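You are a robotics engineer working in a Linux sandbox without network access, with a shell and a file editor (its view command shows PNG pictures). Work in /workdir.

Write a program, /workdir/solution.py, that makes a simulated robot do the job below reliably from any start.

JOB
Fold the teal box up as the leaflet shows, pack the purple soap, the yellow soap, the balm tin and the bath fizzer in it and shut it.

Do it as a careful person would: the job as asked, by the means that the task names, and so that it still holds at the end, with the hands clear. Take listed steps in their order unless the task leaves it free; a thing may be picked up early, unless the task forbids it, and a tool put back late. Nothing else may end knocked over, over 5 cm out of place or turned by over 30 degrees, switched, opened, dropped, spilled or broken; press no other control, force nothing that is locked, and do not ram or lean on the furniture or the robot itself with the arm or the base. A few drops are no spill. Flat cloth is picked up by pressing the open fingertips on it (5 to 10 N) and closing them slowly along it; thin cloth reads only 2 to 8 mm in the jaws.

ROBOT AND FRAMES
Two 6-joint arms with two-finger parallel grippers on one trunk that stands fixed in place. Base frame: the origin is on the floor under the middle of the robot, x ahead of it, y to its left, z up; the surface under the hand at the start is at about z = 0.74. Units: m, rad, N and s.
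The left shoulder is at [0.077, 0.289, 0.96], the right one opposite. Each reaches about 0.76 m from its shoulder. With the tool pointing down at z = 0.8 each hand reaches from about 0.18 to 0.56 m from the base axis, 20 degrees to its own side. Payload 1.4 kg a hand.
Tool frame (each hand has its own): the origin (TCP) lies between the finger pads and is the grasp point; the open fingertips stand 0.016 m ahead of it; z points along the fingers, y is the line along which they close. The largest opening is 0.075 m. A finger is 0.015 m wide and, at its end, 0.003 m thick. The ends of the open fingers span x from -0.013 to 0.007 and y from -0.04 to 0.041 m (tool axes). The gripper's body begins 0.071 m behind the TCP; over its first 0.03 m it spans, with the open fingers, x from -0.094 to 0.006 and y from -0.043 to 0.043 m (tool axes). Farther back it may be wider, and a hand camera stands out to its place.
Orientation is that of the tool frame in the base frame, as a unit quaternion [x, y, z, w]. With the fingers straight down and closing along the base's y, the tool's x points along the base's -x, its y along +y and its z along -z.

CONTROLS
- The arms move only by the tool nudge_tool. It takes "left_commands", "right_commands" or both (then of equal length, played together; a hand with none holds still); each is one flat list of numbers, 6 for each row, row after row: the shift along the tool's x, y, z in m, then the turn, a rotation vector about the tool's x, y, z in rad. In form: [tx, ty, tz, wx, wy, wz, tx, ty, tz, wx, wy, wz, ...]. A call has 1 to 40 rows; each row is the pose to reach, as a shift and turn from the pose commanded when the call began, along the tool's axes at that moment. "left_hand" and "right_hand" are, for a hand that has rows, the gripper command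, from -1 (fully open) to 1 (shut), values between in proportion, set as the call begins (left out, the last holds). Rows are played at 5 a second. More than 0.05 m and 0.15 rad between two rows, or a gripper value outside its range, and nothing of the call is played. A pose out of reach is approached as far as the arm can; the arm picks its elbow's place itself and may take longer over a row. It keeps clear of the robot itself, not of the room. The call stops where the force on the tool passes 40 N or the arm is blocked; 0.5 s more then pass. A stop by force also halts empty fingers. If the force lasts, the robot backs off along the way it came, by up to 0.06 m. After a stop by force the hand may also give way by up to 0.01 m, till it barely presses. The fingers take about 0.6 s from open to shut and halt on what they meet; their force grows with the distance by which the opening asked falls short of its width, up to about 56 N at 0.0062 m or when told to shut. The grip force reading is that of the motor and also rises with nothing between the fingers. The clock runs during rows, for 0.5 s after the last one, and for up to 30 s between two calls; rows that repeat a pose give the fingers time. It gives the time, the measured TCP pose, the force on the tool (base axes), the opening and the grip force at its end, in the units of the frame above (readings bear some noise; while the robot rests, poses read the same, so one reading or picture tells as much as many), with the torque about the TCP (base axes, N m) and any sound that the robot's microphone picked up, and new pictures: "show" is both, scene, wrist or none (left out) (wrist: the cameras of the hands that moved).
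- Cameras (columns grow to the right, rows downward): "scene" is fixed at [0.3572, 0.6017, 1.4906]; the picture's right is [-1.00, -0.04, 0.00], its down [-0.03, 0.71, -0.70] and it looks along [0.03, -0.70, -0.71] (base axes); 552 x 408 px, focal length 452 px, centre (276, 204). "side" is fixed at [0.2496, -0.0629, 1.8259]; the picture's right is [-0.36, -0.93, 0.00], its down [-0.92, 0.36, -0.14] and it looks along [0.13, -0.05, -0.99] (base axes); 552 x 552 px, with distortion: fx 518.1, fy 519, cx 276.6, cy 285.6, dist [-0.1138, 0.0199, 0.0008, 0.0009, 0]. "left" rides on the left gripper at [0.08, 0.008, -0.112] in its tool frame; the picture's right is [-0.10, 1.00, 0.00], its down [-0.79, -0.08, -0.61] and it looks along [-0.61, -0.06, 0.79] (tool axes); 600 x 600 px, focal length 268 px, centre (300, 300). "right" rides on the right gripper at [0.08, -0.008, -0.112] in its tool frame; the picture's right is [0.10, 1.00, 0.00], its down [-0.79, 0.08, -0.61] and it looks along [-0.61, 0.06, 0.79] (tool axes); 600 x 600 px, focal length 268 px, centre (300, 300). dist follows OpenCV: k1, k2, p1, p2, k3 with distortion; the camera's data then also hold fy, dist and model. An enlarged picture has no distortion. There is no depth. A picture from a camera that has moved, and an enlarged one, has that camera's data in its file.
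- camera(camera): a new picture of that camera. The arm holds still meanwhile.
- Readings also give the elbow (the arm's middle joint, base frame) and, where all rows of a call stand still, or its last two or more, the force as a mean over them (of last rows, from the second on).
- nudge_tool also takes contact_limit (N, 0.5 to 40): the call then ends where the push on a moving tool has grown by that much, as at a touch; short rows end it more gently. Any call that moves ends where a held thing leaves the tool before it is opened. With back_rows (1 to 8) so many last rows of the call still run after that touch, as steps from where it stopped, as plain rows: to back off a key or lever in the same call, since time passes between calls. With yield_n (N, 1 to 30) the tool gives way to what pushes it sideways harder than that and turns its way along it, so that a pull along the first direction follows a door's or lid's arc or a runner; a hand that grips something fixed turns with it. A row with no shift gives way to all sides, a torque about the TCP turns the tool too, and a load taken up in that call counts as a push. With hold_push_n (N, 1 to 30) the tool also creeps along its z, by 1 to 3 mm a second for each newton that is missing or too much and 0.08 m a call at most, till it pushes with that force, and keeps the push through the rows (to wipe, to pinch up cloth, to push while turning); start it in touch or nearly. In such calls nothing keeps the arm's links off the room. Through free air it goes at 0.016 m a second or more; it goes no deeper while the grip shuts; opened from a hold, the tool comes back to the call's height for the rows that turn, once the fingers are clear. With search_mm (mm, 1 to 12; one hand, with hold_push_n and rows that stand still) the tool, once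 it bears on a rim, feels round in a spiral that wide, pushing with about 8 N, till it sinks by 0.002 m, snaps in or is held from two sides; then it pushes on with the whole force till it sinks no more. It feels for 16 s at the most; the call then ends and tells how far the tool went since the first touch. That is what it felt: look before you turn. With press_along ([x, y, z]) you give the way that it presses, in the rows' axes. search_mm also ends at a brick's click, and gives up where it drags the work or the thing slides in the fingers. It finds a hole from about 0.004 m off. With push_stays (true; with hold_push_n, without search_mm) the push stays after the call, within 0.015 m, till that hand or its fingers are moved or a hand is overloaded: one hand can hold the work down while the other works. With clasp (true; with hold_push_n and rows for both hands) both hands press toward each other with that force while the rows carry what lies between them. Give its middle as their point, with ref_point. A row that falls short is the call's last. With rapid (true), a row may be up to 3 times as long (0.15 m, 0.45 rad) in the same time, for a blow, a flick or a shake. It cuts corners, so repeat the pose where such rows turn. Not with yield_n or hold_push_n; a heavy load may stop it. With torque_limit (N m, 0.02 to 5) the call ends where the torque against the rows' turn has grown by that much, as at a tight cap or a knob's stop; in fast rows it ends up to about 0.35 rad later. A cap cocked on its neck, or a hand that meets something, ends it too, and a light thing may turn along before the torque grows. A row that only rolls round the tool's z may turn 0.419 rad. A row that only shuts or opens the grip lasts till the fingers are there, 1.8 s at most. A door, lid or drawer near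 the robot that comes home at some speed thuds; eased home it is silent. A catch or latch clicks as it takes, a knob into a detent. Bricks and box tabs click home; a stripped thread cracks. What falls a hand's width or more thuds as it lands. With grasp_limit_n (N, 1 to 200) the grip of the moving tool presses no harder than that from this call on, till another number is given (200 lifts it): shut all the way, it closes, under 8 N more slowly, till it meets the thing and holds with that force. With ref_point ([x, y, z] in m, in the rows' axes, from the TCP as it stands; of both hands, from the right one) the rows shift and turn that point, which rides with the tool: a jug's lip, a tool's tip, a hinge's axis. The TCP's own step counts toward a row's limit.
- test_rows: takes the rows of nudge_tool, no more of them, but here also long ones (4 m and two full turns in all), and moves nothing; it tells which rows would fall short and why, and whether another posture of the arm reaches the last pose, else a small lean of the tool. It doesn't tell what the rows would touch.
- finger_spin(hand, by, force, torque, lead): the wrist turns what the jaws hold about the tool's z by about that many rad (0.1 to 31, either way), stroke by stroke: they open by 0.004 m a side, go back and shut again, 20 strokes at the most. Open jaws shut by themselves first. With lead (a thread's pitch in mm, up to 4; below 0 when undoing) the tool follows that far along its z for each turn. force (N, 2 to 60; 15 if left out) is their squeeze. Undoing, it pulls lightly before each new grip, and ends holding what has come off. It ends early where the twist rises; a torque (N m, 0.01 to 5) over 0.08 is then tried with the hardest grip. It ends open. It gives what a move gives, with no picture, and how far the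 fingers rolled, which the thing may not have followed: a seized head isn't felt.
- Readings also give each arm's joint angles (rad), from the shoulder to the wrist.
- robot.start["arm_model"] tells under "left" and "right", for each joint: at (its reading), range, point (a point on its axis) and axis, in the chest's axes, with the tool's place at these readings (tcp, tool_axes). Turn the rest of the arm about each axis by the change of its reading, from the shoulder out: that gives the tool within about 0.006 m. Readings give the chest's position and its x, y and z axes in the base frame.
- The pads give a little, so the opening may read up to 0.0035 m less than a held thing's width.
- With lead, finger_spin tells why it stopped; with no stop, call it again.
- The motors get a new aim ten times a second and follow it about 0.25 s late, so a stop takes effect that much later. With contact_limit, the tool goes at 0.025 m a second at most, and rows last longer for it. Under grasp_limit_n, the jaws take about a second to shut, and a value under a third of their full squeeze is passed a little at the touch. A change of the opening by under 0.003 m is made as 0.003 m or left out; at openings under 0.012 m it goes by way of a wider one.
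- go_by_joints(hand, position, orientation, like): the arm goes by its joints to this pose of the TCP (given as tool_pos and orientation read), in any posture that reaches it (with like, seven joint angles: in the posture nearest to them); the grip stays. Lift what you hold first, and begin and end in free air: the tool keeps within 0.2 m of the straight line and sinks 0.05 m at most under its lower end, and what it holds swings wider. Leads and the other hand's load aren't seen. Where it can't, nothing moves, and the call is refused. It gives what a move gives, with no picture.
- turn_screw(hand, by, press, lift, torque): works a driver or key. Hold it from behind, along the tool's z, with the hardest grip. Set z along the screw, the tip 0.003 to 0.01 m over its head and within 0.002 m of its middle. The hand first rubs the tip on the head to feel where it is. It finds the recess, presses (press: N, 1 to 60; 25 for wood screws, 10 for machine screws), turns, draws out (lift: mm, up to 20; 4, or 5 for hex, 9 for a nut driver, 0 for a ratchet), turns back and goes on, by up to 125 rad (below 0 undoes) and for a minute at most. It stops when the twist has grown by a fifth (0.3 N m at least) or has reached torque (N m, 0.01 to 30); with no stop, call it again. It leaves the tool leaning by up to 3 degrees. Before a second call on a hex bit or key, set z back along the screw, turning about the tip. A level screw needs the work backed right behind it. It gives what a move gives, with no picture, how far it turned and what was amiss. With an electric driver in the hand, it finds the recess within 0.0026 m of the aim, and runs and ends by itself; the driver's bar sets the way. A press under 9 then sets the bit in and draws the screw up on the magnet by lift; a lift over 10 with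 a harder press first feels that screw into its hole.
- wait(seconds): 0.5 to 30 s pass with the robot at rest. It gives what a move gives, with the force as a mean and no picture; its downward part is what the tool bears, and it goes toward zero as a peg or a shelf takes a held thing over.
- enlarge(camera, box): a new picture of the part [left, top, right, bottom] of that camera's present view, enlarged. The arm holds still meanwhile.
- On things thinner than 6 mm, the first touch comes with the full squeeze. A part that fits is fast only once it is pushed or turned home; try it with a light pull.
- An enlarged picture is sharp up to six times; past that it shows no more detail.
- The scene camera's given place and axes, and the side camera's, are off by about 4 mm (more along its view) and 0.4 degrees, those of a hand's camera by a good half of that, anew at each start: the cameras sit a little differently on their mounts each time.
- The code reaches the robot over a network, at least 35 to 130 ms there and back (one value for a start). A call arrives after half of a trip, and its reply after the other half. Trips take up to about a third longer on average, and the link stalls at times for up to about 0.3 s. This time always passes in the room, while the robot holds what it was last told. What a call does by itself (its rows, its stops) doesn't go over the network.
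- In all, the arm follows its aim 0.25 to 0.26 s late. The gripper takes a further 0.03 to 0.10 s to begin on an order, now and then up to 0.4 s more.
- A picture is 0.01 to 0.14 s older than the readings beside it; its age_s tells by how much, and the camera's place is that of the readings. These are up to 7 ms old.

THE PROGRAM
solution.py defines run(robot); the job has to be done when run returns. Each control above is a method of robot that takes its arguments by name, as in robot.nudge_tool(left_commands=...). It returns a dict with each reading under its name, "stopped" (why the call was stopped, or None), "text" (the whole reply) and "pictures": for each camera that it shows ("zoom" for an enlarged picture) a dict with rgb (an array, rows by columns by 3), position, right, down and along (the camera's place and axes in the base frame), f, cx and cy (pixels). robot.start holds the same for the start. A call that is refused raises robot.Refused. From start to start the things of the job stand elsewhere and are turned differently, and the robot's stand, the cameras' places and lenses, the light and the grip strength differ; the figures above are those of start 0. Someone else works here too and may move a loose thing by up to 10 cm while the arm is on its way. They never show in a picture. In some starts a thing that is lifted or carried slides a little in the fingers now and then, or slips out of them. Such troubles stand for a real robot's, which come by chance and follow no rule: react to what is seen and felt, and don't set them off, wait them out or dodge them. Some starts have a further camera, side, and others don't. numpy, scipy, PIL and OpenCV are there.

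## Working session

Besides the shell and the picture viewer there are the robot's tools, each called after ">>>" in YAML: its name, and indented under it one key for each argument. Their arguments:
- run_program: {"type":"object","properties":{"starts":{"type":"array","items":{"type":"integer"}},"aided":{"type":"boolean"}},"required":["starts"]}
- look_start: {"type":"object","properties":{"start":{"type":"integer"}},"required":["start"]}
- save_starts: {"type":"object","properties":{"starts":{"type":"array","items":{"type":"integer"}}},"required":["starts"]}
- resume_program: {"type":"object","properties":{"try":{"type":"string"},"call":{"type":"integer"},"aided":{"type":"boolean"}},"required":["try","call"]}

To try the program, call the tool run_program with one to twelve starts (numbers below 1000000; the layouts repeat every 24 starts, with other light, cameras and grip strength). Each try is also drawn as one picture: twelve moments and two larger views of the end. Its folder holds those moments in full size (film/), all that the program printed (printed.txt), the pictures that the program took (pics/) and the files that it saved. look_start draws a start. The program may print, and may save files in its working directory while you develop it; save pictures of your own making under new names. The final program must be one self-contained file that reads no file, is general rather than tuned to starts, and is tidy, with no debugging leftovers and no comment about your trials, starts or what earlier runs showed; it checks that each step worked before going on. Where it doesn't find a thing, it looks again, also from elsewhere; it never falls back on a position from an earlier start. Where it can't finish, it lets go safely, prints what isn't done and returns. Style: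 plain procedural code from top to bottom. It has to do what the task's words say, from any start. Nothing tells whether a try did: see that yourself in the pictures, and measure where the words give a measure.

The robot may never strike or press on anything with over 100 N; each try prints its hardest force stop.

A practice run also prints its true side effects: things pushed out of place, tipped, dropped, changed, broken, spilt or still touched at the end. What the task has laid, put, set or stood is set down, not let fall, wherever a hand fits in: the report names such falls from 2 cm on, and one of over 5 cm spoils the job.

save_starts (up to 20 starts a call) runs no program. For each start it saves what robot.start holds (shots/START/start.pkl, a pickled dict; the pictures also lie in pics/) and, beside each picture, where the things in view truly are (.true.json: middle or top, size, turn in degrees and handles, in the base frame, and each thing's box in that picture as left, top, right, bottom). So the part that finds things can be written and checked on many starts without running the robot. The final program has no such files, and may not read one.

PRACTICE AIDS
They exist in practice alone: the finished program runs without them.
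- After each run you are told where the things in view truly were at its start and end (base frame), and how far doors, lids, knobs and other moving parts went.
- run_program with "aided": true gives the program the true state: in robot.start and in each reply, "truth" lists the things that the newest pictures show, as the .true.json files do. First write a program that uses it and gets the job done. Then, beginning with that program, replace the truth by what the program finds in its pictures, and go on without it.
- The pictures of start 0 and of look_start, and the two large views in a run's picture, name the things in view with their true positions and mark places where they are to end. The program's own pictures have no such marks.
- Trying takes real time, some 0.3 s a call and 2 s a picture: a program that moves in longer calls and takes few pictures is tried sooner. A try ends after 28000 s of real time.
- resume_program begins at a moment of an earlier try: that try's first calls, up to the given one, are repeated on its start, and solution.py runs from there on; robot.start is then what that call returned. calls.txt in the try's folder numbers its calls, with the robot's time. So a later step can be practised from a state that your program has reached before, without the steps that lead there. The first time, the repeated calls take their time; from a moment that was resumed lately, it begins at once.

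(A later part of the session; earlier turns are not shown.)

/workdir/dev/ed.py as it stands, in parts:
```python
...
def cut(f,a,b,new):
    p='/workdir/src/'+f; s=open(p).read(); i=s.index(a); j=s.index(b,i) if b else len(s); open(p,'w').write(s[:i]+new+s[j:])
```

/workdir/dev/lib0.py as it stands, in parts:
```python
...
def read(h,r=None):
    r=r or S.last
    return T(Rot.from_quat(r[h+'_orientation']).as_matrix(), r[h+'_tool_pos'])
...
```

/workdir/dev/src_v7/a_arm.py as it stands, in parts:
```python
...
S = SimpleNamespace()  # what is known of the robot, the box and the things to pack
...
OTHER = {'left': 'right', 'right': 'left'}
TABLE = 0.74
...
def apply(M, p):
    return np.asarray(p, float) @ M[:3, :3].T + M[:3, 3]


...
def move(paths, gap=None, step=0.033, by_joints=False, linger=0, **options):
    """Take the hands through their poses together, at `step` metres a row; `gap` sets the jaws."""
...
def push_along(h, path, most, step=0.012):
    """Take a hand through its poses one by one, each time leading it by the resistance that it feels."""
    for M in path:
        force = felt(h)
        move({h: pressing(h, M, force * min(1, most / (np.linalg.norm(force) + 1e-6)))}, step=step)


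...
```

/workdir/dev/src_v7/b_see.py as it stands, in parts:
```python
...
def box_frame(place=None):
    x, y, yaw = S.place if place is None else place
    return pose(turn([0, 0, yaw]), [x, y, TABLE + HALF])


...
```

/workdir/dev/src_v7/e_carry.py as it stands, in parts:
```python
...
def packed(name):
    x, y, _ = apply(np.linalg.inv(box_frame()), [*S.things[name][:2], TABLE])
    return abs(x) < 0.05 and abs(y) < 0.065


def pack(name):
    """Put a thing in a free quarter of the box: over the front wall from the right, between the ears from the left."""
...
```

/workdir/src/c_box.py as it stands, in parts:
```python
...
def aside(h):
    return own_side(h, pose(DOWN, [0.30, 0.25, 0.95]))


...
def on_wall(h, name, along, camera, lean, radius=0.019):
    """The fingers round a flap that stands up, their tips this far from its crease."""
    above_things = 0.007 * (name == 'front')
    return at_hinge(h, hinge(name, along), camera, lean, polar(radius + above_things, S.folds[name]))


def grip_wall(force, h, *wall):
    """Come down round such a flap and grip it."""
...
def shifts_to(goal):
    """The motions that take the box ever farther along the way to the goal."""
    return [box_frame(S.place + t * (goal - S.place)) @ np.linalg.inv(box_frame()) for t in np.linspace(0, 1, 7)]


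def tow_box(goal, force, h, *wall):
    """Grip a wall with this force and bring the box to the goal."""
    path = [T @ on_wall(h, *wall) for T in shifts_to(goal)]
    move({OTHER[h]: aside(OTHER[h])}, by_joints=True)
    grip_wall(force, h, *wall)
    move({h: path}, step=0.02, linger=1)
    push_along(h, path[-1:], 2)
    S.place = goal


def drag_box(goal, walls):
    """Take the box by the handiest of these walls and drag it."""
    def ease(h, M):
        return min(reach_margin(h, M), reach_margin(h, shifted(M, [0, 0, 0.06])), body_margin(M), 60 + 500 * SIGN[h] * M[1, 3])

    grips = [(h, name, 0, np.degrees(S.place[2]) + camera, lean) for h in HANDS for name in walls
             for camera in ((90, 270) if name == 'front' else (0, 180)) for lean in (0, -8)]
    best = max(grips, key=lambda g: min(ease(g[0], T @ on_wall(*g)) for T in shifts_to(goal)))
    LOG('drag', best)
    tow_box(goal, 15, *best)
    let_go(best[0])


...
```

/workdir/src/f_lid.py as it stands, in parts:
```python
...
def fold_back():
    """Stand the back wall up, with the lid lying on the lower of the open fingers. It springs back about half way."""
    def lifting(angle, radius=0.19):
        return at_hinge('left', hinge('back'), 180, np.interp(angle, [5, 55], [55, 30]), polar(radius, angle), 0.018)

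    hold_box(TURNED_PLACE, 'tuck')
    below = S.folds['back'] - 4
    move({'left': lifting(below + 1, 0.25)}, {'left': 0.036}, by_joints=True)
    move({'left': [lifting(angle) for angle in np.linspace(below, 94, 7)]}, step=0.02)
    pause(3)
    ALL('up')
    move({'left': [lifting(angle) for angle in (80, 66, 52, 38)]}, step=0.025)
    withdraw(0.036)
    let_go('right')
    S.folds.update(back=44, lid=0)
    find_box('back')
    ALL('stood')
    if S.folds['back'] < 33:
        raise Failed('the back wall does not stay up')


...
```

```bash
cd /workdir && sed -i 's/np.linspace(below, 94, 7)/np.linspace(below, 98, 7)/; s/np.interp(angle, \[5, 55\], \[55, 30\])/np.interp(angle, [5, 55], [55, 33])/' src/f_lid.py; awk '$1>630 && $1<860' runs/173_start181/log.txt | grep -v "stops so\|!! " | cut -c1-190; cat src/e_carry.py
```

```text
632 gripped balm tin [0.4195 0.4391 0.0427] {'cost': np.float64(2.342763281106323), 'hand': 'left', 'goal': array([ 0.4053, -0.0307,  3.1598]), 'lean': -15, 'width': 0.043, 'first': np.float
640 down balm tin 0.042 [ 0.406  -0.0311  0.7614] [ 0.5 -0.3 -1.9]
644 lies balm tin 0.012
646 found [ 0.3719 -0.0627  1.5898] {}
648 found [ 0.3719 -0.0627  1.5898] {}
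655 round bath fizzer [ 0.3304 -0.357   0.7537] [ 0.3  0.2 -0.2]
659 gripped bath fizzer [ 0.3318 -0.3562  2.8054] {'cost': np.float64(14.430061990659294), 'hand': 'right', 'goal': array([ 0.4062, -0.0821,  3.1606]), 'lean': -15, 'width': 0.046, 'first': 
659 !!STOP 472 stopped in row 11 (right hand): the held thing left the tool; the commanded pose is now the measured one []
662 !!FAILED pack ['bath fizzer'] a move was cut short
673 found [ 0.3716 -0.0625  1.5892] {}
674 found [ 0.3716 -0.0625  1.5891] {}
682 round bath fizzer [ 0.4036 -0.2215  0.7536] [0.1 0.  0.1]
685 gripped bath fizzer [ 0.406  -0.2216  2.7779] {'cost': np.float64(17.28991256268479), 'hand': 'right', 'goal': array([ 0.4059, -0.0819,  3.1599]), 'lean': -15, 'width': 0.046, 'first': n
685 !!STOP 497 stopped in row 15 (right hand): the held thing left the tool; the commanded pose is now the measured one []
690 !!FAILED pack ['bath fizzer'] a move was cut short
700 found [ 0.3716 -0.0624  1.589 ] {}
702 found [ 0.3716 -0.0625  1.589 ] {}
702 drag ('right', 'front', 0, np.float64(181.04387907447278), 0)
710 gripped 0.009
717 found [ 0.3689 -0.0296  1.5649] {}
724 round bath fizzer [ 0.4073 -0.195   0.7526] [-0.  -0.2  0.8]
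728 gripped bath fizzer [ 0.4083 -0.1962  0.0172] {'cost': np.float64(16.109816392004053), 'hand': 'right', 'goal': array([0.4031, 0.0012, 3.1357]), 'lean': -15, 'width': 0.046, 'first': np.
734 down bath fizzer 0.045 [0.4008 0.0017 0.774 ] [ 1.7  1.4 -7.2]
742 lies bath fizzer 0.002
744 found [ 0.369  -0.0299  1.5644] {}
744 !!FAILED pack ['bath fizzer'] the bath fizzer is not in the box
754 found [ 0.3686 -0.0295  1.5649] {}
756 found [ 0.3687 -0.0295  1.5648] {}
756 drag ('right', 'front', 0, np.float64(179.65788264854154), 0)
764 gripped 0.009
771 found [ 0.3681 -0.0157  1.5638] {}
778 round bath fizzer [ 0.3971 -0.1814  0.7546] [-0.  -0.2  0.1]
781 gripped bath fizzer [ 0.4001 -0.1816  0.0748] {'cost': np.float64(18.82263262901124), 'hand': 'right', 'goal': array([0.3263, 0.0156, 3.1346]), 'lean': 0, 'width': 0.046, 'first': np.flo
788 down bath fizzer 0.045 [0.3244 0.0172 0.7778] [ 0.3  1.6 -8. ]
796 lies bath fizzer 0.004
798 found [ 0.3683 -0.0159  1.5648] {}
798 !!FAILED pack ['bath fizzer'] the bath fizzer is not in the box
808 found [ 0.3683 -0.0159  1.5645] {}
809 found [ 0.3683 -0.0159  1.5645] {}
809 drag ('right', 'front', 0, np.float64(179.63790958510847), 0)
817 gripped 0.009
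824 found [ 0.3689 -0.0008  1.5614] {}
831 round bath fizzer [ 0.3241 -0.1695  0.7522] [-0.2 -0.   1.5]
835 gripped bath fizzer [ 0.3266 -0.1681  2.7565] {'cost': np.float64(18.574359948476676), 'hand': 'right', 'goal': array([ 0.4027, -0.0211,  3.1322]), 'lean': -15, 'width': 0.046, 'first': 
841 down bath fizzer 0.045 [ 0.4    -0.0204  0.7561] [ 0.2 -0.1 -0. ]
845 lies bath fizzer 0.005
847 found [ 0.369  -0.0008  1.5611] {}
847 == checkpoint packed call 631
848 found [ 0.369  -0.001   1.5611] {'tuck': -1}
848 drag ('right', 'front', 0, np.float64(179.4462583467394), 0)
856 gripped 0.009


# ---------------------------------------------------------------- moving the things

PAD = np.array([-0.003, 0.0, 0.009])  # the middle of a grip on a thing, in the tool frame
PARKING = {'left': [(0.33, 0.44), (0.425, 0.44), (0.51, 0.40)], 'right': [(0.33, -0.36), (0.33, -0.46), (0.41, -0.41)]}
SLOTS = {'left': [(0.031, 0.042), (0.031, -0.034)], 'right': [(-0.02, 0.042), (-0.02, -0.034)]}


def find_thing(name):
    """Look for a thing from above both sides of the table, and from elsewhere if it isn't there."""
    for R, place in ((DOWN, (0.38, 0.30, 0.97)), (Ry(-30) @ DOWN, (0.49, 0.18, 0.95)),
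                     (Rz(-60) @ DOWN, (0.32, 0.42, 0.94)), (Rz(-90) @ DOWN, (0.36, 0.15, 0.94)),
                     (Rz(40) @ Ry(-20) @ DOWN, (0.46, 0.36, 0.95)), (DOWN, (0.42, 0.12, 0.93)),
                     (DOWN, (0.30, 0.14, 0.95))):
        seen = spot_things(views_from(R, place))
        S.things.update(seen)
        if name in seen:
            return
    raise Failed(f'the {name} was not found')


def grasp(place, camera, lean, height=0.0):
    """The fingers round a thing at this place, with the camera toward `camera` degrees."""
    R = Rz(camera - 180) @ DOWN @ Ry(lean)
    return pose(R, [place[0], place[1], TABLE + 0.014 + height] - R @ PAD)


def rated_grasps(h, name, place, lean, turns):
    """The grasps at a place that are within the arm's range, as (cost, camera), the camera at these turns from its yaw."""
    others = np.array([p[:2] for n, p in S.things.items() if n != name] + [(0, 0)])
    rated = []
    for camera in np.degrees(place[2]) + np.array(turns):
        M = grasp(place, camera, lean)
        margin = min(reach_margin(h, M), reach_margin(h, shifted(M, [0, 0, 0.08])))
        ahead = apply(M, [CAMERA, BODY])[:, 0]
        room = np.linalg.norm(apply(M, [[0, 0.043, 0], [0, -0.043, 0]])[:, None, :2] - others, axis=2).min()
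        tight = max(0, 0.18 - ahead.min()) + max(0, 0.05 - room) + (h == 'right') * max(0, ahead.max() - 0.48) / 4
        if margin > 1:
            rated.append((abs(ik(h, M)[5]) + max(0, 12 - margin) + 400 * tight, camera))
    return rated


def plan_carry(name, goals, packing):
    """The handiest way to take a thing to one of these goals (hand, place), if it can be, unlike those tried before."""
    start, thing, plans = S.things[name], THINGS[name], []
    grips = [(thing.width, (0, 180) if thing.length else range(0, 360, 15))]
    if thing.length and not packing:
        grips.append((thing.length, (90, 270)))
    for (h, goal), lean in product(goals, (0, -15, -30) if packing else (0, -15, 15, -30, 30, -42)):
        ends = rated_grasps(h, name, goal, lean, range(0, 360, 180 if packing else 30))
        for (width, turns), (toll, last) in product(grips, sorted(ends)[:1]):
            for cost, camera in rated_grasps(h, name, start, lean, turns):
                R = grasp(start, camera, lean)[:3, :3]
                cost += sum(5 for earlier in S.tried if np.linalg.norm(rotvec(earlier.T @ R)) < 0.2)
                plans.append(SimpleNamespace(cost=cost + toll + 0.1 * abs(lean) + 8 * (width > thing.width), hand=h,
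                                             goal=goal, lean=lean, width=width, first=camera, last=last, yaw=start[2]))
    for plan in sorted(plans, key=lambda p: p.cost)[:60]:
        path = [grasp(start, plan.first, plan.lean, z) for z in (0.07, 0)] + [grasp(plan.goal, plan.last, plan.lean, z) for z in (0, 0.08)]
        if reachable(plan.hand, [shifted(M, [-0.01, 0, 0]) for M in path]):
            S.tried.append(path[0][:3, :3])
            return plan


def look_at(h, name):
    """Measure a thing from where the hand hovers, or else search for it. Tells how far it is from where it was."""
    place = S.things[name]
    seen = spot_things(take_views([h]))
    S.things.update(seen)
    if name not in seen:
        LOG('!!UNSEEN', name)
        rise([h], 0.1)
        find_thing(name)
        return np.inf
    return np.linalg.norm(seen[name][:2] - place[:2])


def lay_flat(h, M):
    """Grip a soap that stands on its edge at this pose, and tip it onto its face."""
    move({h: M}, step=0.02)
    move({}, {h: SHUT}, linger=3, grasp_limit_n=15)
    tipped = max((M @ pose(Rx(angle), PAD - Rx(angle) @ PAD) for angle in (45, -45)), key=lambda T: reach_margin(h, T))
    move({h: tipped}, step=0.02)
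    move({}, {h: 0.045}, linger=2, grasp_limit_n=200)
    move({h: shifted(tipped, -0.06 * tipped[:3, 2])}, step=0.015)


def pick_up(name, plan):
    """Look at the thing from close by and grip it. Gives the direction of the camera."""
    h, camera = plan.hand, plan.first
    for height, slack in ((0.07, 0.015), (0.042, 0.008)):
        move({h: grasp(S.things[name], camera, plan.lean, height)}, {h: OPEN}, by_joints=True, linger=1)
        shift = look_at(h, name)
        turned = (np.degrees(S.things[name][2] - plan.yaw) + 90) % 180 - 90 if THINGS[name].length else 0
        if shift > slack or abs(turned) > 15:
            raise Failed(f'the {name} is not where it was seen')
        camera = plan.first + turned
    if S.on_edge[name]:
        lay_flat(h, grasp(S.things[name], camera, plan.lean, 0.018))
        raise Failed(f'the {name} stood on its edge')
    move({h: grasp(S.things[name], camera, plan.lean, 0.026)}, step=0.02)
    settle({h: grasp(S.things[name], camera, plan.lean, 0.026)}, (OPEN - plan.width) / 6)
    move({h: grasp(S.things[name], camera, plan.lean)}, step=0.02, linger=1)
    LOG('round', name, apply(where(h), PAD), felt(h).round(1))
    if apply(where(h), PAD)[2] > TABLE + 0.021:
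        raise Failed(f'the fingers did not come down round the {name}')
    move({}, {h: SHUT}, linger=3, grasp_limit_n=15)
    LOG('gripped', name, S.things[name], vars(plan), jaws(h))
    if abs(jaws(h) - plan.width) > 0.006:
        raise Failed(f'the {name} is not between the fingers')
    return camera


def carry(name, plan, gate=None):
    """Carry a thing low over the table and set it down at its goal.

    A gate is the way into the box: a point outside it, a point inside it and the height between them."""
    first = pick_up(name, plan)
    h, goal, lean, last = plan.hand, plan.goal, plan.lean, plan.last
    start, steps = S.things[name], np.linspace(0, 1, 9)
    places = start[:2] + steps[:, None] * ((gate[0] if gate else goal)[:2] - start[:2])
    change = ik(h, grasp(goal, last, lean)) - ik(h, grasp(start, first, lean))
    last += 360 * round((first - last + SIGN[h] * np.degrees(change[5] - change[0])) / 360)  # the way that the wrist can turn
    crowded = any(np.linalg.norm(places - p[:2], axis=1).min() < 0.08 for n, p in S.things.items() if n != name)
    path = [grasp(p, first + t * (last - first), lean, 0.034 if crowded else 0.014) for p, t in zip(places, steps)]
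    if gate:
        path += [grasp(p, last, lean, gate[2]) for p in (gate[0], gate[0], gate[1], goal)]
    move({h: path}, step=0.025)
    move({h: grasp(goal, last, lean, 0.002 if gate else -0.001)}, step=0.012, linger=1)
    LOG('down', name, jaws(h), apply(where(h), PAD), felt(h).round(1))
    if gate and apply(where(h), PAD)[2] > TABLE + 0.027:  # something is in the way, so set it down outside
        goal = gate[0]
        move({h: path[:-4:-1] + [grasp(goal, last, lean, z) for z in (0.012, 0.002)]}, step=0.02, linger=1)
    move({}, {h: plan.width + 0.011}, linger=1, grasp_limit_n=200)
    move({h: grasp(goal, last, lean, 0.08)}, step=0.025)
    S.things[name], S.tried = goal, []
    move({}, {h: OPEN}, linger=1)
    off = look_at(h, name)
    LOG('lies', name, off)


def room_at(place, name):
    """How far a place is from the other things."""
    return min([np.linalg.norm(p[:2] - place[:2]) for n, p in S.things.items() if n != name] + [1])


def parked(name):
    return min(np.linalg.norm(S.things[name][:2] - place) for h in HANDS for place in PARKING[h]) < 0.03


def park(name):
    """Move a thing to the side, out of the way of the box."""
    if name not in S.things:
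        find_thing(name)
    if parked(name):
        return
    move({h: aside(h) for h in HANDS}, {h: OPEN for h in HANDS}, by_joints=True)
    goals = [(h, np.array([*max(PARKING[h], key=lambda p: min(0.088, room_at(p, name))), 0.0])) for h in HANDS]
    plan = plan_carry(name, [(h, goal) for h, goal in goals if room_at(goal, name) > 0.06 and SIGN[h] * S.things[name][1] > -0.08], False)
    if not plan:
        del S.things[name]
        raise Failed(f'the {name} is out of reach')
    carry(name, plan)
    go_home()
    if not parked(name):
        raise Failed(f'the {name} could not be moved aside')


def packed(name):
    x, y, _ = apply(np.linalg.inv(box_frame()), [*S.things[name][:2], TABLE])
    return abs(x) < 0.05 and abs(y) < 0.065


def pack(name):
    """Put a thing in a free quarter of the box: over the front wall from the right, between the ears from the left."""
    if S.failures:
        find_thing(name)
        find_box()
        if packed(name):
            return
    h = 'left' if S.things[name][1] > S.place[1] else 'right'
    finger_room = np.clip(S.things[name][1] + 0.175 - TURNED_PLACE[1], 0, 0.08) if h == 'right' else 0
    place_box(TURNED_PLACE + [0, finger_room, 0], 0.025)
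    B = box_frame()
    x, y = max(SLOTS[h] + SLOTS[OTHER[h]], key=lambda p: min(0.045, room_at(apply(B, [*p, 0]), name)))
    goal = np.array([*apply(B, [x, y, 0])[:2], S.place[2] + np.pi / 2])
    if np.linalg.norm(S.things[name][:2] - S.place[:2]) < 0.14:
        gate = S.things[name], goal, 0.058
    elif h == 'right':
        gate = apply(B, [-0.15, y, 0]), goal, 0.058
    else:
        gate = apply(B, [0.15, 0, 0]), apply(B, [x, 0, 0]), 0.036
    move({OTHER[h]: aside(OTHER[h])}, by_joints=True)
    plan = plan_carry(name, [(h, goal)], True)
    if plan:
        carry(name, plan, gate)
        find_box()
    else:
        park(name)
    if not packed(name):
        raise Failed(f'the {name} is not in the box')
```

```bash
cd /workdir && python3 - <<'EOF'
exec(open('dev/ed.py').read())
cut('e_carry.py','def packed(name)','def pack(name)','')
cut('c_box.py','def tow_box','def drag_box','''def packed(name):
    x, y, _ = apply(np.linalg.inv(box_frame()), [*S.things[name][:2], TABLE])
    return abs(x) < 0.05 and abs(y) < 0.065


def tow_box(goal, force, h, *wall):
    """Grip a wall with this force and bring the box to the goal, with whatever lies in it."""
    shifts = shifts_to(goal)
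    path = [T @ on_wall(h, *wall) for T in shifts]
    move({OTHER[h]: aside(OTHER[h])}, by_joints=True)
    grip_wall(force, h, *wall)
    move({h: path}, step=0.02, linger=1)
    push_along(h, path[-1:], 2)
    for name in filter(packed, S.things):
        S.things[name] = apply(shifts[-1], S.things[name]) + [0, 0, goal[2] - S.place[2]]
    S.place = goal


''')
EOF
dev/full.sh
```

```text
(no output)
```

>>> run_program:
  starts: [179,181,184,185,190,191,192,193,194,195,196,197]
  aided: true

```text
start 179: the program ran to its end; ended at 979 s after 718 calls; force stops 1, the hardest at 40 N; side effects: none; picture: runs/175_start179/film.png
truly, at the start (base frame, m): teal box middle [0.41, 0.029, 0.741], turned -126.0 degrees; purple soap middle [0.366, 0.385, 0.751], turned -16.0 degrees; teal box inside top [0.411, 0.028, 0.743], turned -126.0 degrees; yellow soap middle [0.262, -0.207, 0.751], turned 79.0 degrees; balm tin middle [0.326, 0.269, 0.75], turned -158.0 degrees; bath fizzer middle [0.43, -0.182, 0.752], turned -51.0 degrees; teal box right side middle [0.343, -0.062, 0.741], turned to 0.0 degrees (shut 90.0, open 0.0); teal box right back ear middle [0.422, -0.12, 0.741], turned to 0.0 degrees (shut 90.0, open 0.0); teal box right front ear middle [0.262, -0.003, 0.741], turned to -0.0 degrees (shut 90.0, open 0.0); teal box inner wall middle [0.291, 0.116, 0.741], turned to 0.0 degrees (shut 90.0, open 0.0); teal box wall top middle [0.31, 0.102, 0.741], turned to -0.0 degrees (shut 90.0, open 0.0); teal box front wall middle [0.331, 0.087, 0.741], turned to -0.0 degrees (shut 90.0, open 0.0); teal box back wall middle [0.489, -0.029, 0.741], turned to -0.0 degrees (shut 90.0, open 0.0); teal box left front ear middle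 [0.396, 0.179, 0.741], turned to -0.0 degrees (shut 90.0, open 0.0); teal box right lid wing middle [0.506, -0.169, 0.741], turned to 0.0 degrees (shut 90.0, open 0.0); teal box lid middle [0.564, -0.084, 0.741], turned to 0.0 degrees (shut 90.0, open 0.0)
truly, at the end (base frame, m): teal box middle [0.366, -0.074, 0.741], turned 0.0 degrees; purple soap middle [0.325, -0.037, 0.754], turned -2.0 degrees; teal box inside top [0.366, -0.072, 0.743], turned 0.0 degrees; yellow soap middle [0.325, -0.091, 0.754], turned -1.0 degrees; balm tin middle [0.405, -0.033, 0.753], turned -145.0 degrees; bath fizzer middle [0.404, -0.094, 0.755], turned -123.0 degrees; teal box wall top middle [0.366, -0.147, 0.785], turned to 84.5 degrees (shut 90.0, open 0.0); teal box left front ear middle [0.301, -0.147, 0.763], turned to 89.5 degrees (shut 90.0, open 0.0); teal box lid middle [0.366, -0.067, 0.784], turned to 92.9 degrees (shut 90.0, open 0.0); teal box lid flap middle [0.366, -0.139, 0.767], turned to 86.5 degrees (shut 90.0, open 0.0); teal box left lid wing middle [0.28, -0.069, 0.768], turned to 91.5 degrees (shut 90.0, open 0.0); teal box inner wall middle [0.366, -0.143, 0.764], turned to 94.5 degrees (shut 90.0, open 0.0); teal box left side middle [0.275, -0.073, 0.763], turned to 89.1 degrees (shut 90.0, open 0.0); teal box front wall middle [0.366, -0.151, 0.763], turned to 89.3 degrees (shut 90.0, open 0.0); teal box right front ear middle [0.431, -0.147, 0.763], turned to 89.5 degrees (shut 90.0, open 0.0); teal box left back ear middle [0.299, 0.0, 0.763], turned to 89.3 degrees (shut 90.0, open 0.0)
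truly, parts that move: teal box right side turns from 90 (shut) to 0 (open) degrees: 0 at the start, 0 to 135.5 on the way, 89.1 at the end; teal box right back ear turns from 90 (shut) to 0 (open) degrees: 0 at the start, -2.4 to 148.4 on the way, 89.3 at the end; teal box right front ear turns from 90 (shut) to 0 (open) degrees: -0 at the start, -2.4 to 151.9 on the way, 89.5 at the end; teal box inner wall turns from 90 (shut) to 0 (open) degrees: 0 at the start, 0 to 109 on the way, 94.5 at the end; teal box wall top turns from 90 (shut) to 0 (open) degrees: -0 at the start, -0 to 98.4 on the way, 84.5 at the end; teal box front wall turns from 90 (shut) to 0 (open) degrees: -0 at the start, -0 to 90.6 on the way, 89.3 at the end; teal box back wall turns from 90 (shut) to 0 (open) degrees: -0 at the start, -1.1 to 90.7 on the way, 87.1 at the end; teal box left front ear turns from 90 (shut) to 0 (open) degrees: -0 at the start, -4.8 to 142 on the way, 89.5 at the end

start 181: the program ran to its end; ended at 166 s after 143 calls; force stops 0; side effects: none; picture: runs/175_start181/film.png
truly, at the start (base frame, m): teal box middle [0.436, -0.09, 0.741], turned -87.0 degrees; purple soap middle [0.436, 0.165, 0.751], turned -26.0 degrees; teal box inside top [0.438, -0.09, 0.743], turned -87.0 degrees; yellow soap middle [0.437, -0.319, 0.751], turned 88.0 degrees; balm tin middle [0.674, 0.156, 0.75], turned 65.0 degrees; bath fizzer middle [0.377, -0.403, 0.752], turned -91.0 degrees; teal box right front ear middle [0.341, -0.208, 0.741], turned to -0.0 degrees (shut 90.0, open 0.0); teal box inner wall middle [0.288, -0.097, 0.741], turned to 0.0 degrees (shut 90.0, open 0.0); teal box wall top middle [0.313, -0.096, 0.741], turned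 to -0.0 degrees (shut 90.0, open 0.0); teal box front wall middle [0.338, -0.095, 0.741], turned to -0.0 degrees (shut 90.0, open 0.0); teal box right side middle [0.441, -0.204, 0.741], turned to 0.0 degrees (shut 90.0, open 0.0); teal box left front ear middle [0.33, 0.018, 0.741], turned to -0.0 degrees (shut 90.0, open 0.0); teal box left side middle [0.431, 0.023, 0.741], turned to 0.0 degrees (shut 90.0, open 0.0); teal box right back ear middle [0.539, -0.199, 0.741], turned to 0.0 degrees (shut 90.0, open 0.0); teal box back wall middle [0.534, -0.086, 0.741], turned to -0.0 degrees (shut 90.0, open 0.0); teal box left back ear middle [0.528, 0.027, 0.741], turned to 0.0 degrees (shut 90.0, open 0.0)
truly, at the end (base frame, m): teal box middle [0.436, -0.09, 0.741], turned -87.0 degrees; purple soap middle [0.33, 0.442, 0.751], turned 30.0 degrees; teal box inside top [0.438, -0.09, 0.743], turned -87.0 degrees; yellow soap middle [0.333, -0.459, 0.751], turned 150.0 degrees; balm tin middle [0.728, 0.216, 0.75], turned 67.0 degrees; bath fizzer middle [0.333, -0.356, 0.752], turned -75.0 degrees; teal box right front ear middle [0.341, -0.208, 0.741], turned to -0.0 degrees (shut 90.0, open 0.0); teal box right side middle [0.441, -0.204, 0.741], turned to 0.0 degrees (shut 90.0, open 0.0); teal box inner wall middle [0.288, -0.097, 0.741], turned to 0.0 degrees (shut 90.0, open 0.0); teal box wall top middle [0.313, -0.096, 0.741], turned to -0.0 degrees (shut 90.0, open 0.0); teal box front wall middle [0.338, -0.095, 0.741], turned to -0.0 degrees (shut 90.0, open 0.0); teal box left front ear middle [0.33, 0.018, 0.741], turned to -0.0 degrees (shut 90.0, open 0.0); teal box right back ear middle [0.539, -0.199, 0.741], turned to 0.0 degrees (shut 90.0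, open 0.0); teal box left side middle [0.431, 0.023, 0.741], turned to 0.0 degrees (shut 90.0, open 0.0); teal box back wall middle [0.534, -0.086, 0.741], turned to -0.0 degrees (shut 90.0, open 0.0); teal box left back ear middle [0.528, 0.027, 0.741], turned to 0.0 degrees (shut 90.0, open 0.0)
truly, parts that move: teal box right front ear turns from 90 (shut) to 0 (open) degrees: -0 at the start, -0 to -0 on the way, -0 at the end; teal box inner wall turns from 90 (shut) to 0 (open) degrees: 0 at the start, 0 to 0 on the way, 0 at the end; teal box wall top turns from 90 (shut) to 0 (open) degrees: -0 at the start, -0 to -0 on the way, -0 at the end; teal box front wall turns from 90 (shut) to 0 (open) degrees: -0 at the start, -0 to -0 on the way, -0 at the end; teal box right side turns from 90 (shut) to 0 (open) degrees: 0 at the start, 0 to 0 on the way, 0 at the end; teal box left front ear turns from 90 (shut) to 0 (open) degrees: -0 at the start, -0 to -0 on the way, -0 at the end; teal box left side turns from 90 (shut) to 0 (open) degrees: 0 at the start, 0 to 0 on the way, 0 at the end; teal box right back ear turns from 90 (shut) to 0 (open) degrees: 0 at the start, 0 to 0 on the way, 0 at the end

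start 184: the program ran to its end; ended at 1003 s after 720 calls; force stops 0; side effects: none; picture: runs/175_start184/film.png
truly, at the start (base frame, m): teal box middle [0.45, -0.14, 0.741], turned -100.0 degrees; purple soap middle [0.57, 0.192, 0.751], turned 80.0 degrees; teal box inside top [0.452, -0.14, 0.743], turned -100.0 degrees; yellow soap middle [0.459, -0.355, 0.751], turned -158.0 degrees; balm tin middle [0.474, 0.092, 0.75], turned -99.0 degrees; bath fizzer middle [0.45, -0.506, 0.752], turned 76.0 degrees; teal box right front ear middle [0.331, -0.233, 0.741], turned to -0.0 degrees (shut 90.0, open 0.0); teal box right side middle [0.43, -0.251, 0.741], turned to 0.0 degrees (shut 90.0, open 0.0); teal box right back ear middle [0.526, -0.268, 0.741], turned to 0.0 degrees (shut 90.0, open 0.0); teal box front wall middle [0.353, -0.122, 0.741], turned to -0.0 degrees (shut 90.0, open 0.0); teal box wall top middle [0.329, -0.118, 0.741], turned to -0.0 degrees (shut 90.0, open 0.0); teal box inner wall middle [0.305, -0.114, 0.741], turned to 0.0 degrees (shut 90.0, open 0.0); teal box back wall middle [0.547, -0.157, 0.741], turned to -0.0 degrees (shut 90.0, open 0.0); teal box right lid wing middle [0.623, -0.275, 0.741], turned to 0.0 degrees (shut 90.0, open 0.0); teal box left front ear middle [0.371, -0.011, 0.741], turned to -0.0 degrees (shut 90.0, open 0.0); teal box left side middle [0.47, -0.028, 0.741], turned to 0.0 degrees (shut 90.0, open 0.0)
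truly, at the end (base frame, m): teal box middle [0.365, -0.071, 0.741], turned 0.0 degrees; purple soap middle [0.327, -0.035, 0.754], turned 179.0 degrees; teal box inside top [0.365, -0.069, 0.743], turned 0.0 degrees; yellow soap middle [0.324, -0.089, 0.754], turned 180.0 degrees; balm tin middle [0.404, -0.034, 0.753], turned -49.0 degrees; bath fizzer middle [0.401, -0.09, 0.755], turned 164.0 degrees; teal box wall top middle [0.365, -0.144, 0.785], turned to 86.3 degrees (shut 90.0, open 0.0); teal box left front ear middle [0.3, -0.144, 0.763], turned to 89.5 degrees (shut 90.0, open 0.0); teal box lid middle [0.365, -0.064, 0.784], turned to 93.3 degrees (shut 90.0, open 0.0); teal box lid flap middle [0.365, -0.136, 0.766], turned to 86.2 degrees (shut 90.0, open 0.0); teal box inner wall middle [0.365, -0.14, 0.764], turned to 92.7 degrees (shut 90.0, open 0.0); teal box left lid wing middle [0.278, -0.066, 0.767], turned to 91.7 degrees (shut 90.0, open 0.0); teal box front wall middle [0.365, -0.148, 0.763], turned to 89.3 degrees (shut 90.0, open 0.0); teal box left side middle [0.273, -0.07, 0.763], turned to 89.3 degrees (shut 90.0, open 0.0); teal box right front ear middle [0.429, -0.144, 0.763], turned to 89.5 degrees (shut 90.0, open 0.0); teal box left back ear middle [0.298, 0.003, 0.763], turned to 89.3 degrees (shut 90.0, open 0.0)
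truly, parts that move: teal box right front ear turns from 90 (shut) to 0 (open) degrees: -0 at the start, -2.5 to 152.7 on the way, 89.5 at the end; teal box right side turns from 90 (shut) to 0 (open) degrees: 0 at the start, 0 to 135.6 on the way, 89.2 at the end; teal box right back ear turns from 90 (shut) to 0 (open) degrees: 0 at the start, -2.5 to 148.4 on the way, 89.3 at the end; teal box front wall turns from 90 (shut) to 0 (open) degrees: -0 at the start, -0 to 90.6 on the way, 89.3 at the end; teal box wall top turns from 90 (shut) to 0 (open) degrees: -0 at the start, -0 to 100.6 on the way, 86.3 at the end; teal box inner wall turns from 90 (shut) to 0 (open) degrees: 0 at the start, 0 to 108.9 on the way, 92.7 at the end; teal box back wall turns from 90 (shut) to 0 (open) degrees: -0 at the start, -1.1 to 90.7 on the way, 87.3 at the end; teal box right lid wing turns from 90 (shut) to 0 (open) degrees: 0 at the start, 0 to 156.2 on the way, 91.8 at the end

start 185: the program ran to its end; ended at 1013 s after 739 calls; force stops 1, the hardest at 40 N; side effects: none; picture: runs/175_start185/film.png
truly, at the start (base frame, m): teal box middle [0.331, -0.127, 0.741], turned -67.0 degrees; purple soap middle [0.245, 0.113, 0.751], turned -143.0 degrees; teal box inside top [0.333, -0.127, 0.743], turned -67.0 degrees; yellow soap middle [0.316, -0.412, 0.751], turned -83.0 degrees; balm tin middle [0.395, 0.201, 0.75], turned -34.0 degrees; bath fizzer middle [0.465, -0.37, 0.752], turned -128.0 degrees; teal box left side middle [0.287, -0.023, 0.741], turned to 0.0 degrees (shut 90.0, open 0.0); teal box left front ear middle [0.195, -0.062, 0.741], turned to -0.0 degrees (shut 90.0, open 0.0); teal box left back ear middle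 [0.377, 0.015, 0.741], turned to 0.0 degrees (shut 90.0, open 0.0); teal box right front ear middle [0.283, -0.27, 0.741], turned to -0.0 degrees (shut 90.0, open 0.0); teal box wall top middle [0.218, -0.175, 0.741], turned to -0.0 degrees (shut 90.0, open 0.0); teal box right side middle [0.375, -0.231, 0.741], turned to 0.0 degrees (shut 90.0, open 0.0); teal box inner wall middle [0.195, -0.185, 0.741], turned to -0.0 degrees (shut 90.0, open 0.0); teal box front wall middle [0.241, -0.166, 0.741], turned to -0.0 degrees (shut 90.0, open 0.0); teal box back wall middle [0.422, -0.089, 0.741], turned to -0.0 degrees (shut 90.0, open 0.0); teal box left lid wing middle [0.47, 0.043, 0.741], turned to 0.0 degrees (shut 90.0, open 0.0)
truly, at the end (base frame, m): teal box middle [0.364, -0.073, 0.741], turned 0.0 degrees; purple soap middle [0.323, -0.037, 0.754], turned 179.0 degrees; teal box inside top [0.364, -0.071, 0.743], turned 0.0 degrees; yellow soap middle [0.323, -0.089, 0.754], turned 0.0 degrees; balm tin middle [0.404, -0.035, 0.753], turned -22.0 degrees; bath fizzer middle [0.401, -0.092, 0.755], turned 149.0 degrees; teal box wall top middle [0.364, -0.147, 0.785], turned to 84.8 degrees (shut 90.0, open 0.0); teal box left front ear middle [0.299, -0.146, 0.763], turned to 89.5 degrees (shut 90.0, open 0.0); teal box lid middle [0.364, -0.066, 0.784], turned to 92.7 degrees (shut 90.0, open 0.0); teal box lid flap middle [0.364, -0.138, 0.766], turned to 86.9 degrees (shut 90.0, open 0.0); teal box left lid wing middle [0.278, -0.069, 0.768], turned to 91.5 degrees (shut 90.0, open 0.0); teal box inner wall middle [0.364, -0.143, 0.764], turned to 94.2 degrees (shut 90.0, open 0.0); teal box front wall middle [0.364, -0.15, 0.763], turned to 89.3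 degrees (shut 90.0, open 0.0); teal box left side middle [0.273, -0.073, 0.763], turned to 89.1 degrees (shut 90.0, open 0.0); teal box left back ear middle [0.297, 0.001, 0.763], turned to 89.3 degrees (shut 90.0, open 0.0); teal box back wall middle [0.365, 0.004, 0.763], turned to 87.7 degrees (shut 90.0, open 0.0)
truly, parts that move: teal box left side turns from 90 (shut) to 0 (open) degrees: 0 at the start, 0 to 136.8 on the way, 89.1 at the end; teal box left front ear turns from 90 (shut) to 0 (open) degrees: -0 at the start, -5 to 144.9 on the way, 89.5 at the end; teal box left back ear turns from 90 (shut) to 0 (open) degrees: 0 at the start, -4.9 to 144.7 on the way, 89.3 at the end; teal box right front ear turns from 90 (shut) to 0 (open) degrees: -0 at the start, -1.9 to 150.7 on the way, 89.5 at the end; teal box wall top turns from 90 (shut) to 0 (open) degrees: -0 at the start, -0 to 98.1 on the way, 84.8 at the end; teal box right side turns from 90 (shut) to 0 (open) degrees: 0 at the start, 0 to 135.3 on the way, 89.1 at the end; teal box inner wall turns from 90 (shut) to 0 (open) degrees: -0 at the start, -0 to 108.8 on the way, 94.2 at the end; teal box front wall turns from 90 (shut) to 0 (open) degrees: -0 at the start, -0 to 90.6 on the way, 89.3 at the end

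start 190: the program ran to its end; ended at 1086 s after 813 calls; force stops 0; side effects: none; picture: runs/175_start190/film.png
truly, at the start (base frame, m): teal box middle [0.493, -0.039, 0.741], turned 95.0 degrees; purple soap middle [0.308, 0.168, 0.751], turned -86.0 degrees; teal box inside top [0.491, -0.04, 0.743], turned 95.0 degrees; yellow soap middle [0.3, -0.373, 0.751], turned 18.0 degrees; balm tin middle [0.232, 0.152, 0.75], turned -123.0 degrees; bath fizzer middle [0.563, -0.273, 0.752], turned 70.0 degrees; teal box right lid wing middle [0.291, 0.047, 0.741], turned to 0.0 degrees (shut 90.0, open 0.0); teal box left lid wing middle [0.309, -0.159, 0.741], turned to 0.0 degrees (shut 90.0, open 0.0); teal box right back ear middle [0.386, 0.065, 0.741], turned to 0.0 degrees (shut 90.0, open 0.0); teal box left back ear middle [0.406, -0.16, 0.741], turned to 0.0 degrees (shut 90.0, open 0.0); teal box lid middle [0.303, -0.056, 0.741], turned to 0.0 degrees (shut 90.0, open 0.0); teal box right side middle [0.483, 0.073, 0.741], turned to 0.0 degrees (shut 90.0, open 0.0); teal box back wall middle [0.395, -0.048, 0.741], turned to -0.0 degrees (shut 90.0, open 0.0); teal box left side middle [0.503, -0.152, 0.741], turned to 0.0 degrees (shut 90.0, open 0.0); teal box lid flap middle [0.214, -0.064, 0.741], turned to 0.0 degrees (shut 90.0, open 0.0); teal box right front ear middle [0.583, 0.082, 0.741], turned to -0.0 degrees (shut 90.0, open 0.0)
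truly, at the end (base frame, m): teal box middle [0.366, -0.073, 0.741], turned -1.0 degrees; purple soap middle [0.327, -0.034, 0.754], turned 177.0 degrees; teal box inside top [0.366, -0.072, 0.743], turned -1.0 degrees; yellow soap middle [0.325, -0.09, 0.754], turned -2.0 degrees; balm tin middle [0.404, -0.034, 0.753], turned -130.0 degrees; bath fizzer middle [0.402, -0.093, 0.755], turned 164.0 degrees; teal box wall top middle [0.364, -0.147, 0.785], turned to 86.7 degrees (shut 90.0, open 0.0); teal box left front ear middle [0.3, -0.145, 0.763], turned to 89.5 degrees (shut 90.0, open 0.0); teal box lid middle [0.366, -0.066, 0.783], turned to 93.9 degrees (shut 90.0, open 0.0); teal box lid flap middle [0.364, -0.139, 0.765], turned to 85.6 degrees (shut 90.0, open 0.0); teal box inner wall middle [0.364, -0.143, 0.764], turned to 92.4 degrees (shut 90.0, open 0.0); teal box front wall middle [0.364, -0.15, 0.763], turned to 89.3 degrees (shut 90.0, open 0.0); teal box left lid wing middle [0.279, -0.067, 0.767], turned to 91.0 degrees (shut 90.0, open 0.0); teal box left side middle [0.274, -0.071, 0.763], turned to 89.5 degrees (shut 90.0, open 0.0); teal box left back ear middle [0.301, 0.002, 0.763], turned to 89.3 degrees (shut 90.0, open 0.0); teal box back wall middle [0.368, 0.004, 0.763], turned to 87.1 degrees (shut 90.0, open 0.0)
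truly, parts that move: teal box right lid wing turns from 90 (shut) to 0 (open) degrees: 0 at the start, 0 to 156.5 on the way, 92.1 at the end; teal box left lid wing turns from 90 (shut) to 0 (open) degrees: 0 at the start, -0.1 to 154.8 on the way, 91 at the end; teal box right back ear turns from 90 (shut) to 0 (open) degrees: 0 at the start, -4.4 to 148.6 on the way, 89.3 at the end; teal box left back ear turns from 90 (shut) to 0 (open) degrees: 0 at the start, -3.1 to 146.6 on the way, 89.3 at the end; teal box lid turns from 90 (shut) to 0 (open) degrees: 0 at the start, -0.6 to 93.9 on the way, 93.9 at the end; teal box right side turns from 90 (shut) to 0 (open) degrees: 0 at the start, 0 to 136.5 on the way, 89.5 at the end; teal box back wall turns from 90 (shut) to 0 (open) degrees: -0 at the start, -1 to 90.7 on the way, 87.1 at the end; teal box left side turns from 90 (shut) to 0 (open) degrees: 0 at the start, 0 to 135.9 on the way, 89.5 at the end

start 191: the program ran to its end; ended at 965 s after 719 calls; force stops 0; side effects: none; picture: runs/175_start191/film.png
truly, at the start (base frame, m): teal box middle [0.401, 0.146, 0.741], turned -91.0 degrees; purple soap middle [0.282, 0.376, 0.751], turned 52.0 degrees; teal box inside top [0.402, 0.146, 0.743], turned -91.0 degrees; yellow soap middle [0.435, -0.123, 0.751], turned 0.0 degrees; balm tin middle [0.382, 0.371, 0.75], turned -11.0 degrees; bath fizzer middle [0.299, -0.161, 0.752], turned -36.0 degrees; teal box right front ear middle [0.299, 0.035, 0.741], turned to -0.0 degrees (shut 90.0, open 0.0); teal box right side middle [0.399, 0.033, 0.741], turned to 0.0 degrees (shut 90.0, open 0.0); teal box left front ear middle [0.302, 0.261, 0.741], turned to -0.0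 degrees (shut 90.0, open 0.0); teal box left side middle [0.402, 0.26, 0.741], turned to 0.0 degrees (shut 90.0, open 0.0); teal box wall top middle [0.278, 0.148, 0.741], turned to -0.0 degrees (shut 90.0, open 0.0); teal box front wall middle [0.302, 0.148, 0.741], turned to -0.0 degrees (shut 90.0, open 0.0); teal box inner wall middle [0.253, 0.148, 0.741], turned to 0.0 degrees (shut 90.0, open 0.0); teal box right back ear middle [0.497, 0.032, 0.741], turned to 0.0 degrees (shut 90.0, open 0.0); teal box left back ear middle [0.5, 0.258, 0.741], turned to 0.0 degrees (shut 90.0, open 0.0); teal box back wall middle [0.499, 0.145, 0.741], turned to -0.0 degrees (shut 90.0, open 0.0)
truly, at the end (base frame, m): teal box middle [0.364, -0.068, 0.741], turned 0.0 degrees; purple soap middle [0.324, -0.029, 0.754], turned -3.0 degrees; teal box inside top [0.364, -0.066, 0.743], turned 0.0 degrees; yellow soap middle [0.32, -0.084, 0.754], turned 0.0 degrees; balm tin middle [0.402, -0.026, 0.753], turned -8.0 degrees; bath fizzer middle [0.399, -0.087, 0.755], turned -55.0 degrees; teal box wall top middle [0.364, -0.142, 0.785], turned to 84.3 degrees (shut 90.0, open 0.0); teal box left front ear middle [0.3, -0.141, 0.763], turned to 89.5 degrees (shut 90.0, open 0.0); teal box lid middle [0.364, -0.062, 0.783], turned to 92.9 degrees (shut 90.0, open 0.0); teal box inner wall middle [0.364, -0.138, 0.764], turned to 94.7 degrees (shut 90.0, open 0.0); teal box lid flap middle [0.364, -0.134, 0.764], turned to 86.9 degrees (shut 90.0, open 0.0); teal box front wall middle [0.364, -0.145, 0.763], turned to 89.3 degrees (shut 90.0, open 0.0); teal box left lid wing middle [0.278, -0.064, 0.766], turned to 91.6 degrees (shut 90.0, open 0.0); teal box left side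 middle [0.273, -0.068, 0.763], turned to 89.3 degrees (shut 90.0, open 0.0); teal box right front ear middle [0.429, -0.141, 0.763], turned to 89.5 degrees (shut 90.0, open 0.0); teal box left back ear middle [0.297, 0.005, 0.763], turned to 89.4 degrees (shut 90.0, open 0.0)
truly, parts that move: teal box right front ear turns from 90 (shut) to 0 (open) degrees: -0 at the start, -1.8 to 149.5 on the way, 89.5 at the end; teal box right side turns from 90 (shut) to 0 (open) degrees: 0 at the start, -0.1 to 135.2 on the way, 89.2 at the end; teal box left front ear turns from 90 (shut) to 0 (open) degrees: -0 at the start, -3.5 to 145.9 on the way, 89.5 at the end; teal box left side turns from 90 (shut) to 0 (open) degrees: 0 at the start, 0 to 136 on the way, 89.3 at the end; teal box wall top turns from 90 (shut) to 0 (open) degrees: -0 at the start, -0 to 98.6 on the way, 84.3 at the end; teal box front wall turns from 90 (shut) to 0 (open) degrees: -0 at the start, -0 to 92.1 on the way, 89.3 at the end; teal box inner wall turns from 90 (shut) to 0 (open) degrees: 0 at the start, 0 to 109.6 on the way, 94.7 at the end; teal box right back ear turns from 90 (shut) to 0 (open) degrees: 0 at the start, -1.7 to 151.4 on the way, 89.4 at the end

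start 192: the program ran to its end; ended at 936 s after 696 calls; force stops 0; side effects: none; picture: runs/175_start192/film.png
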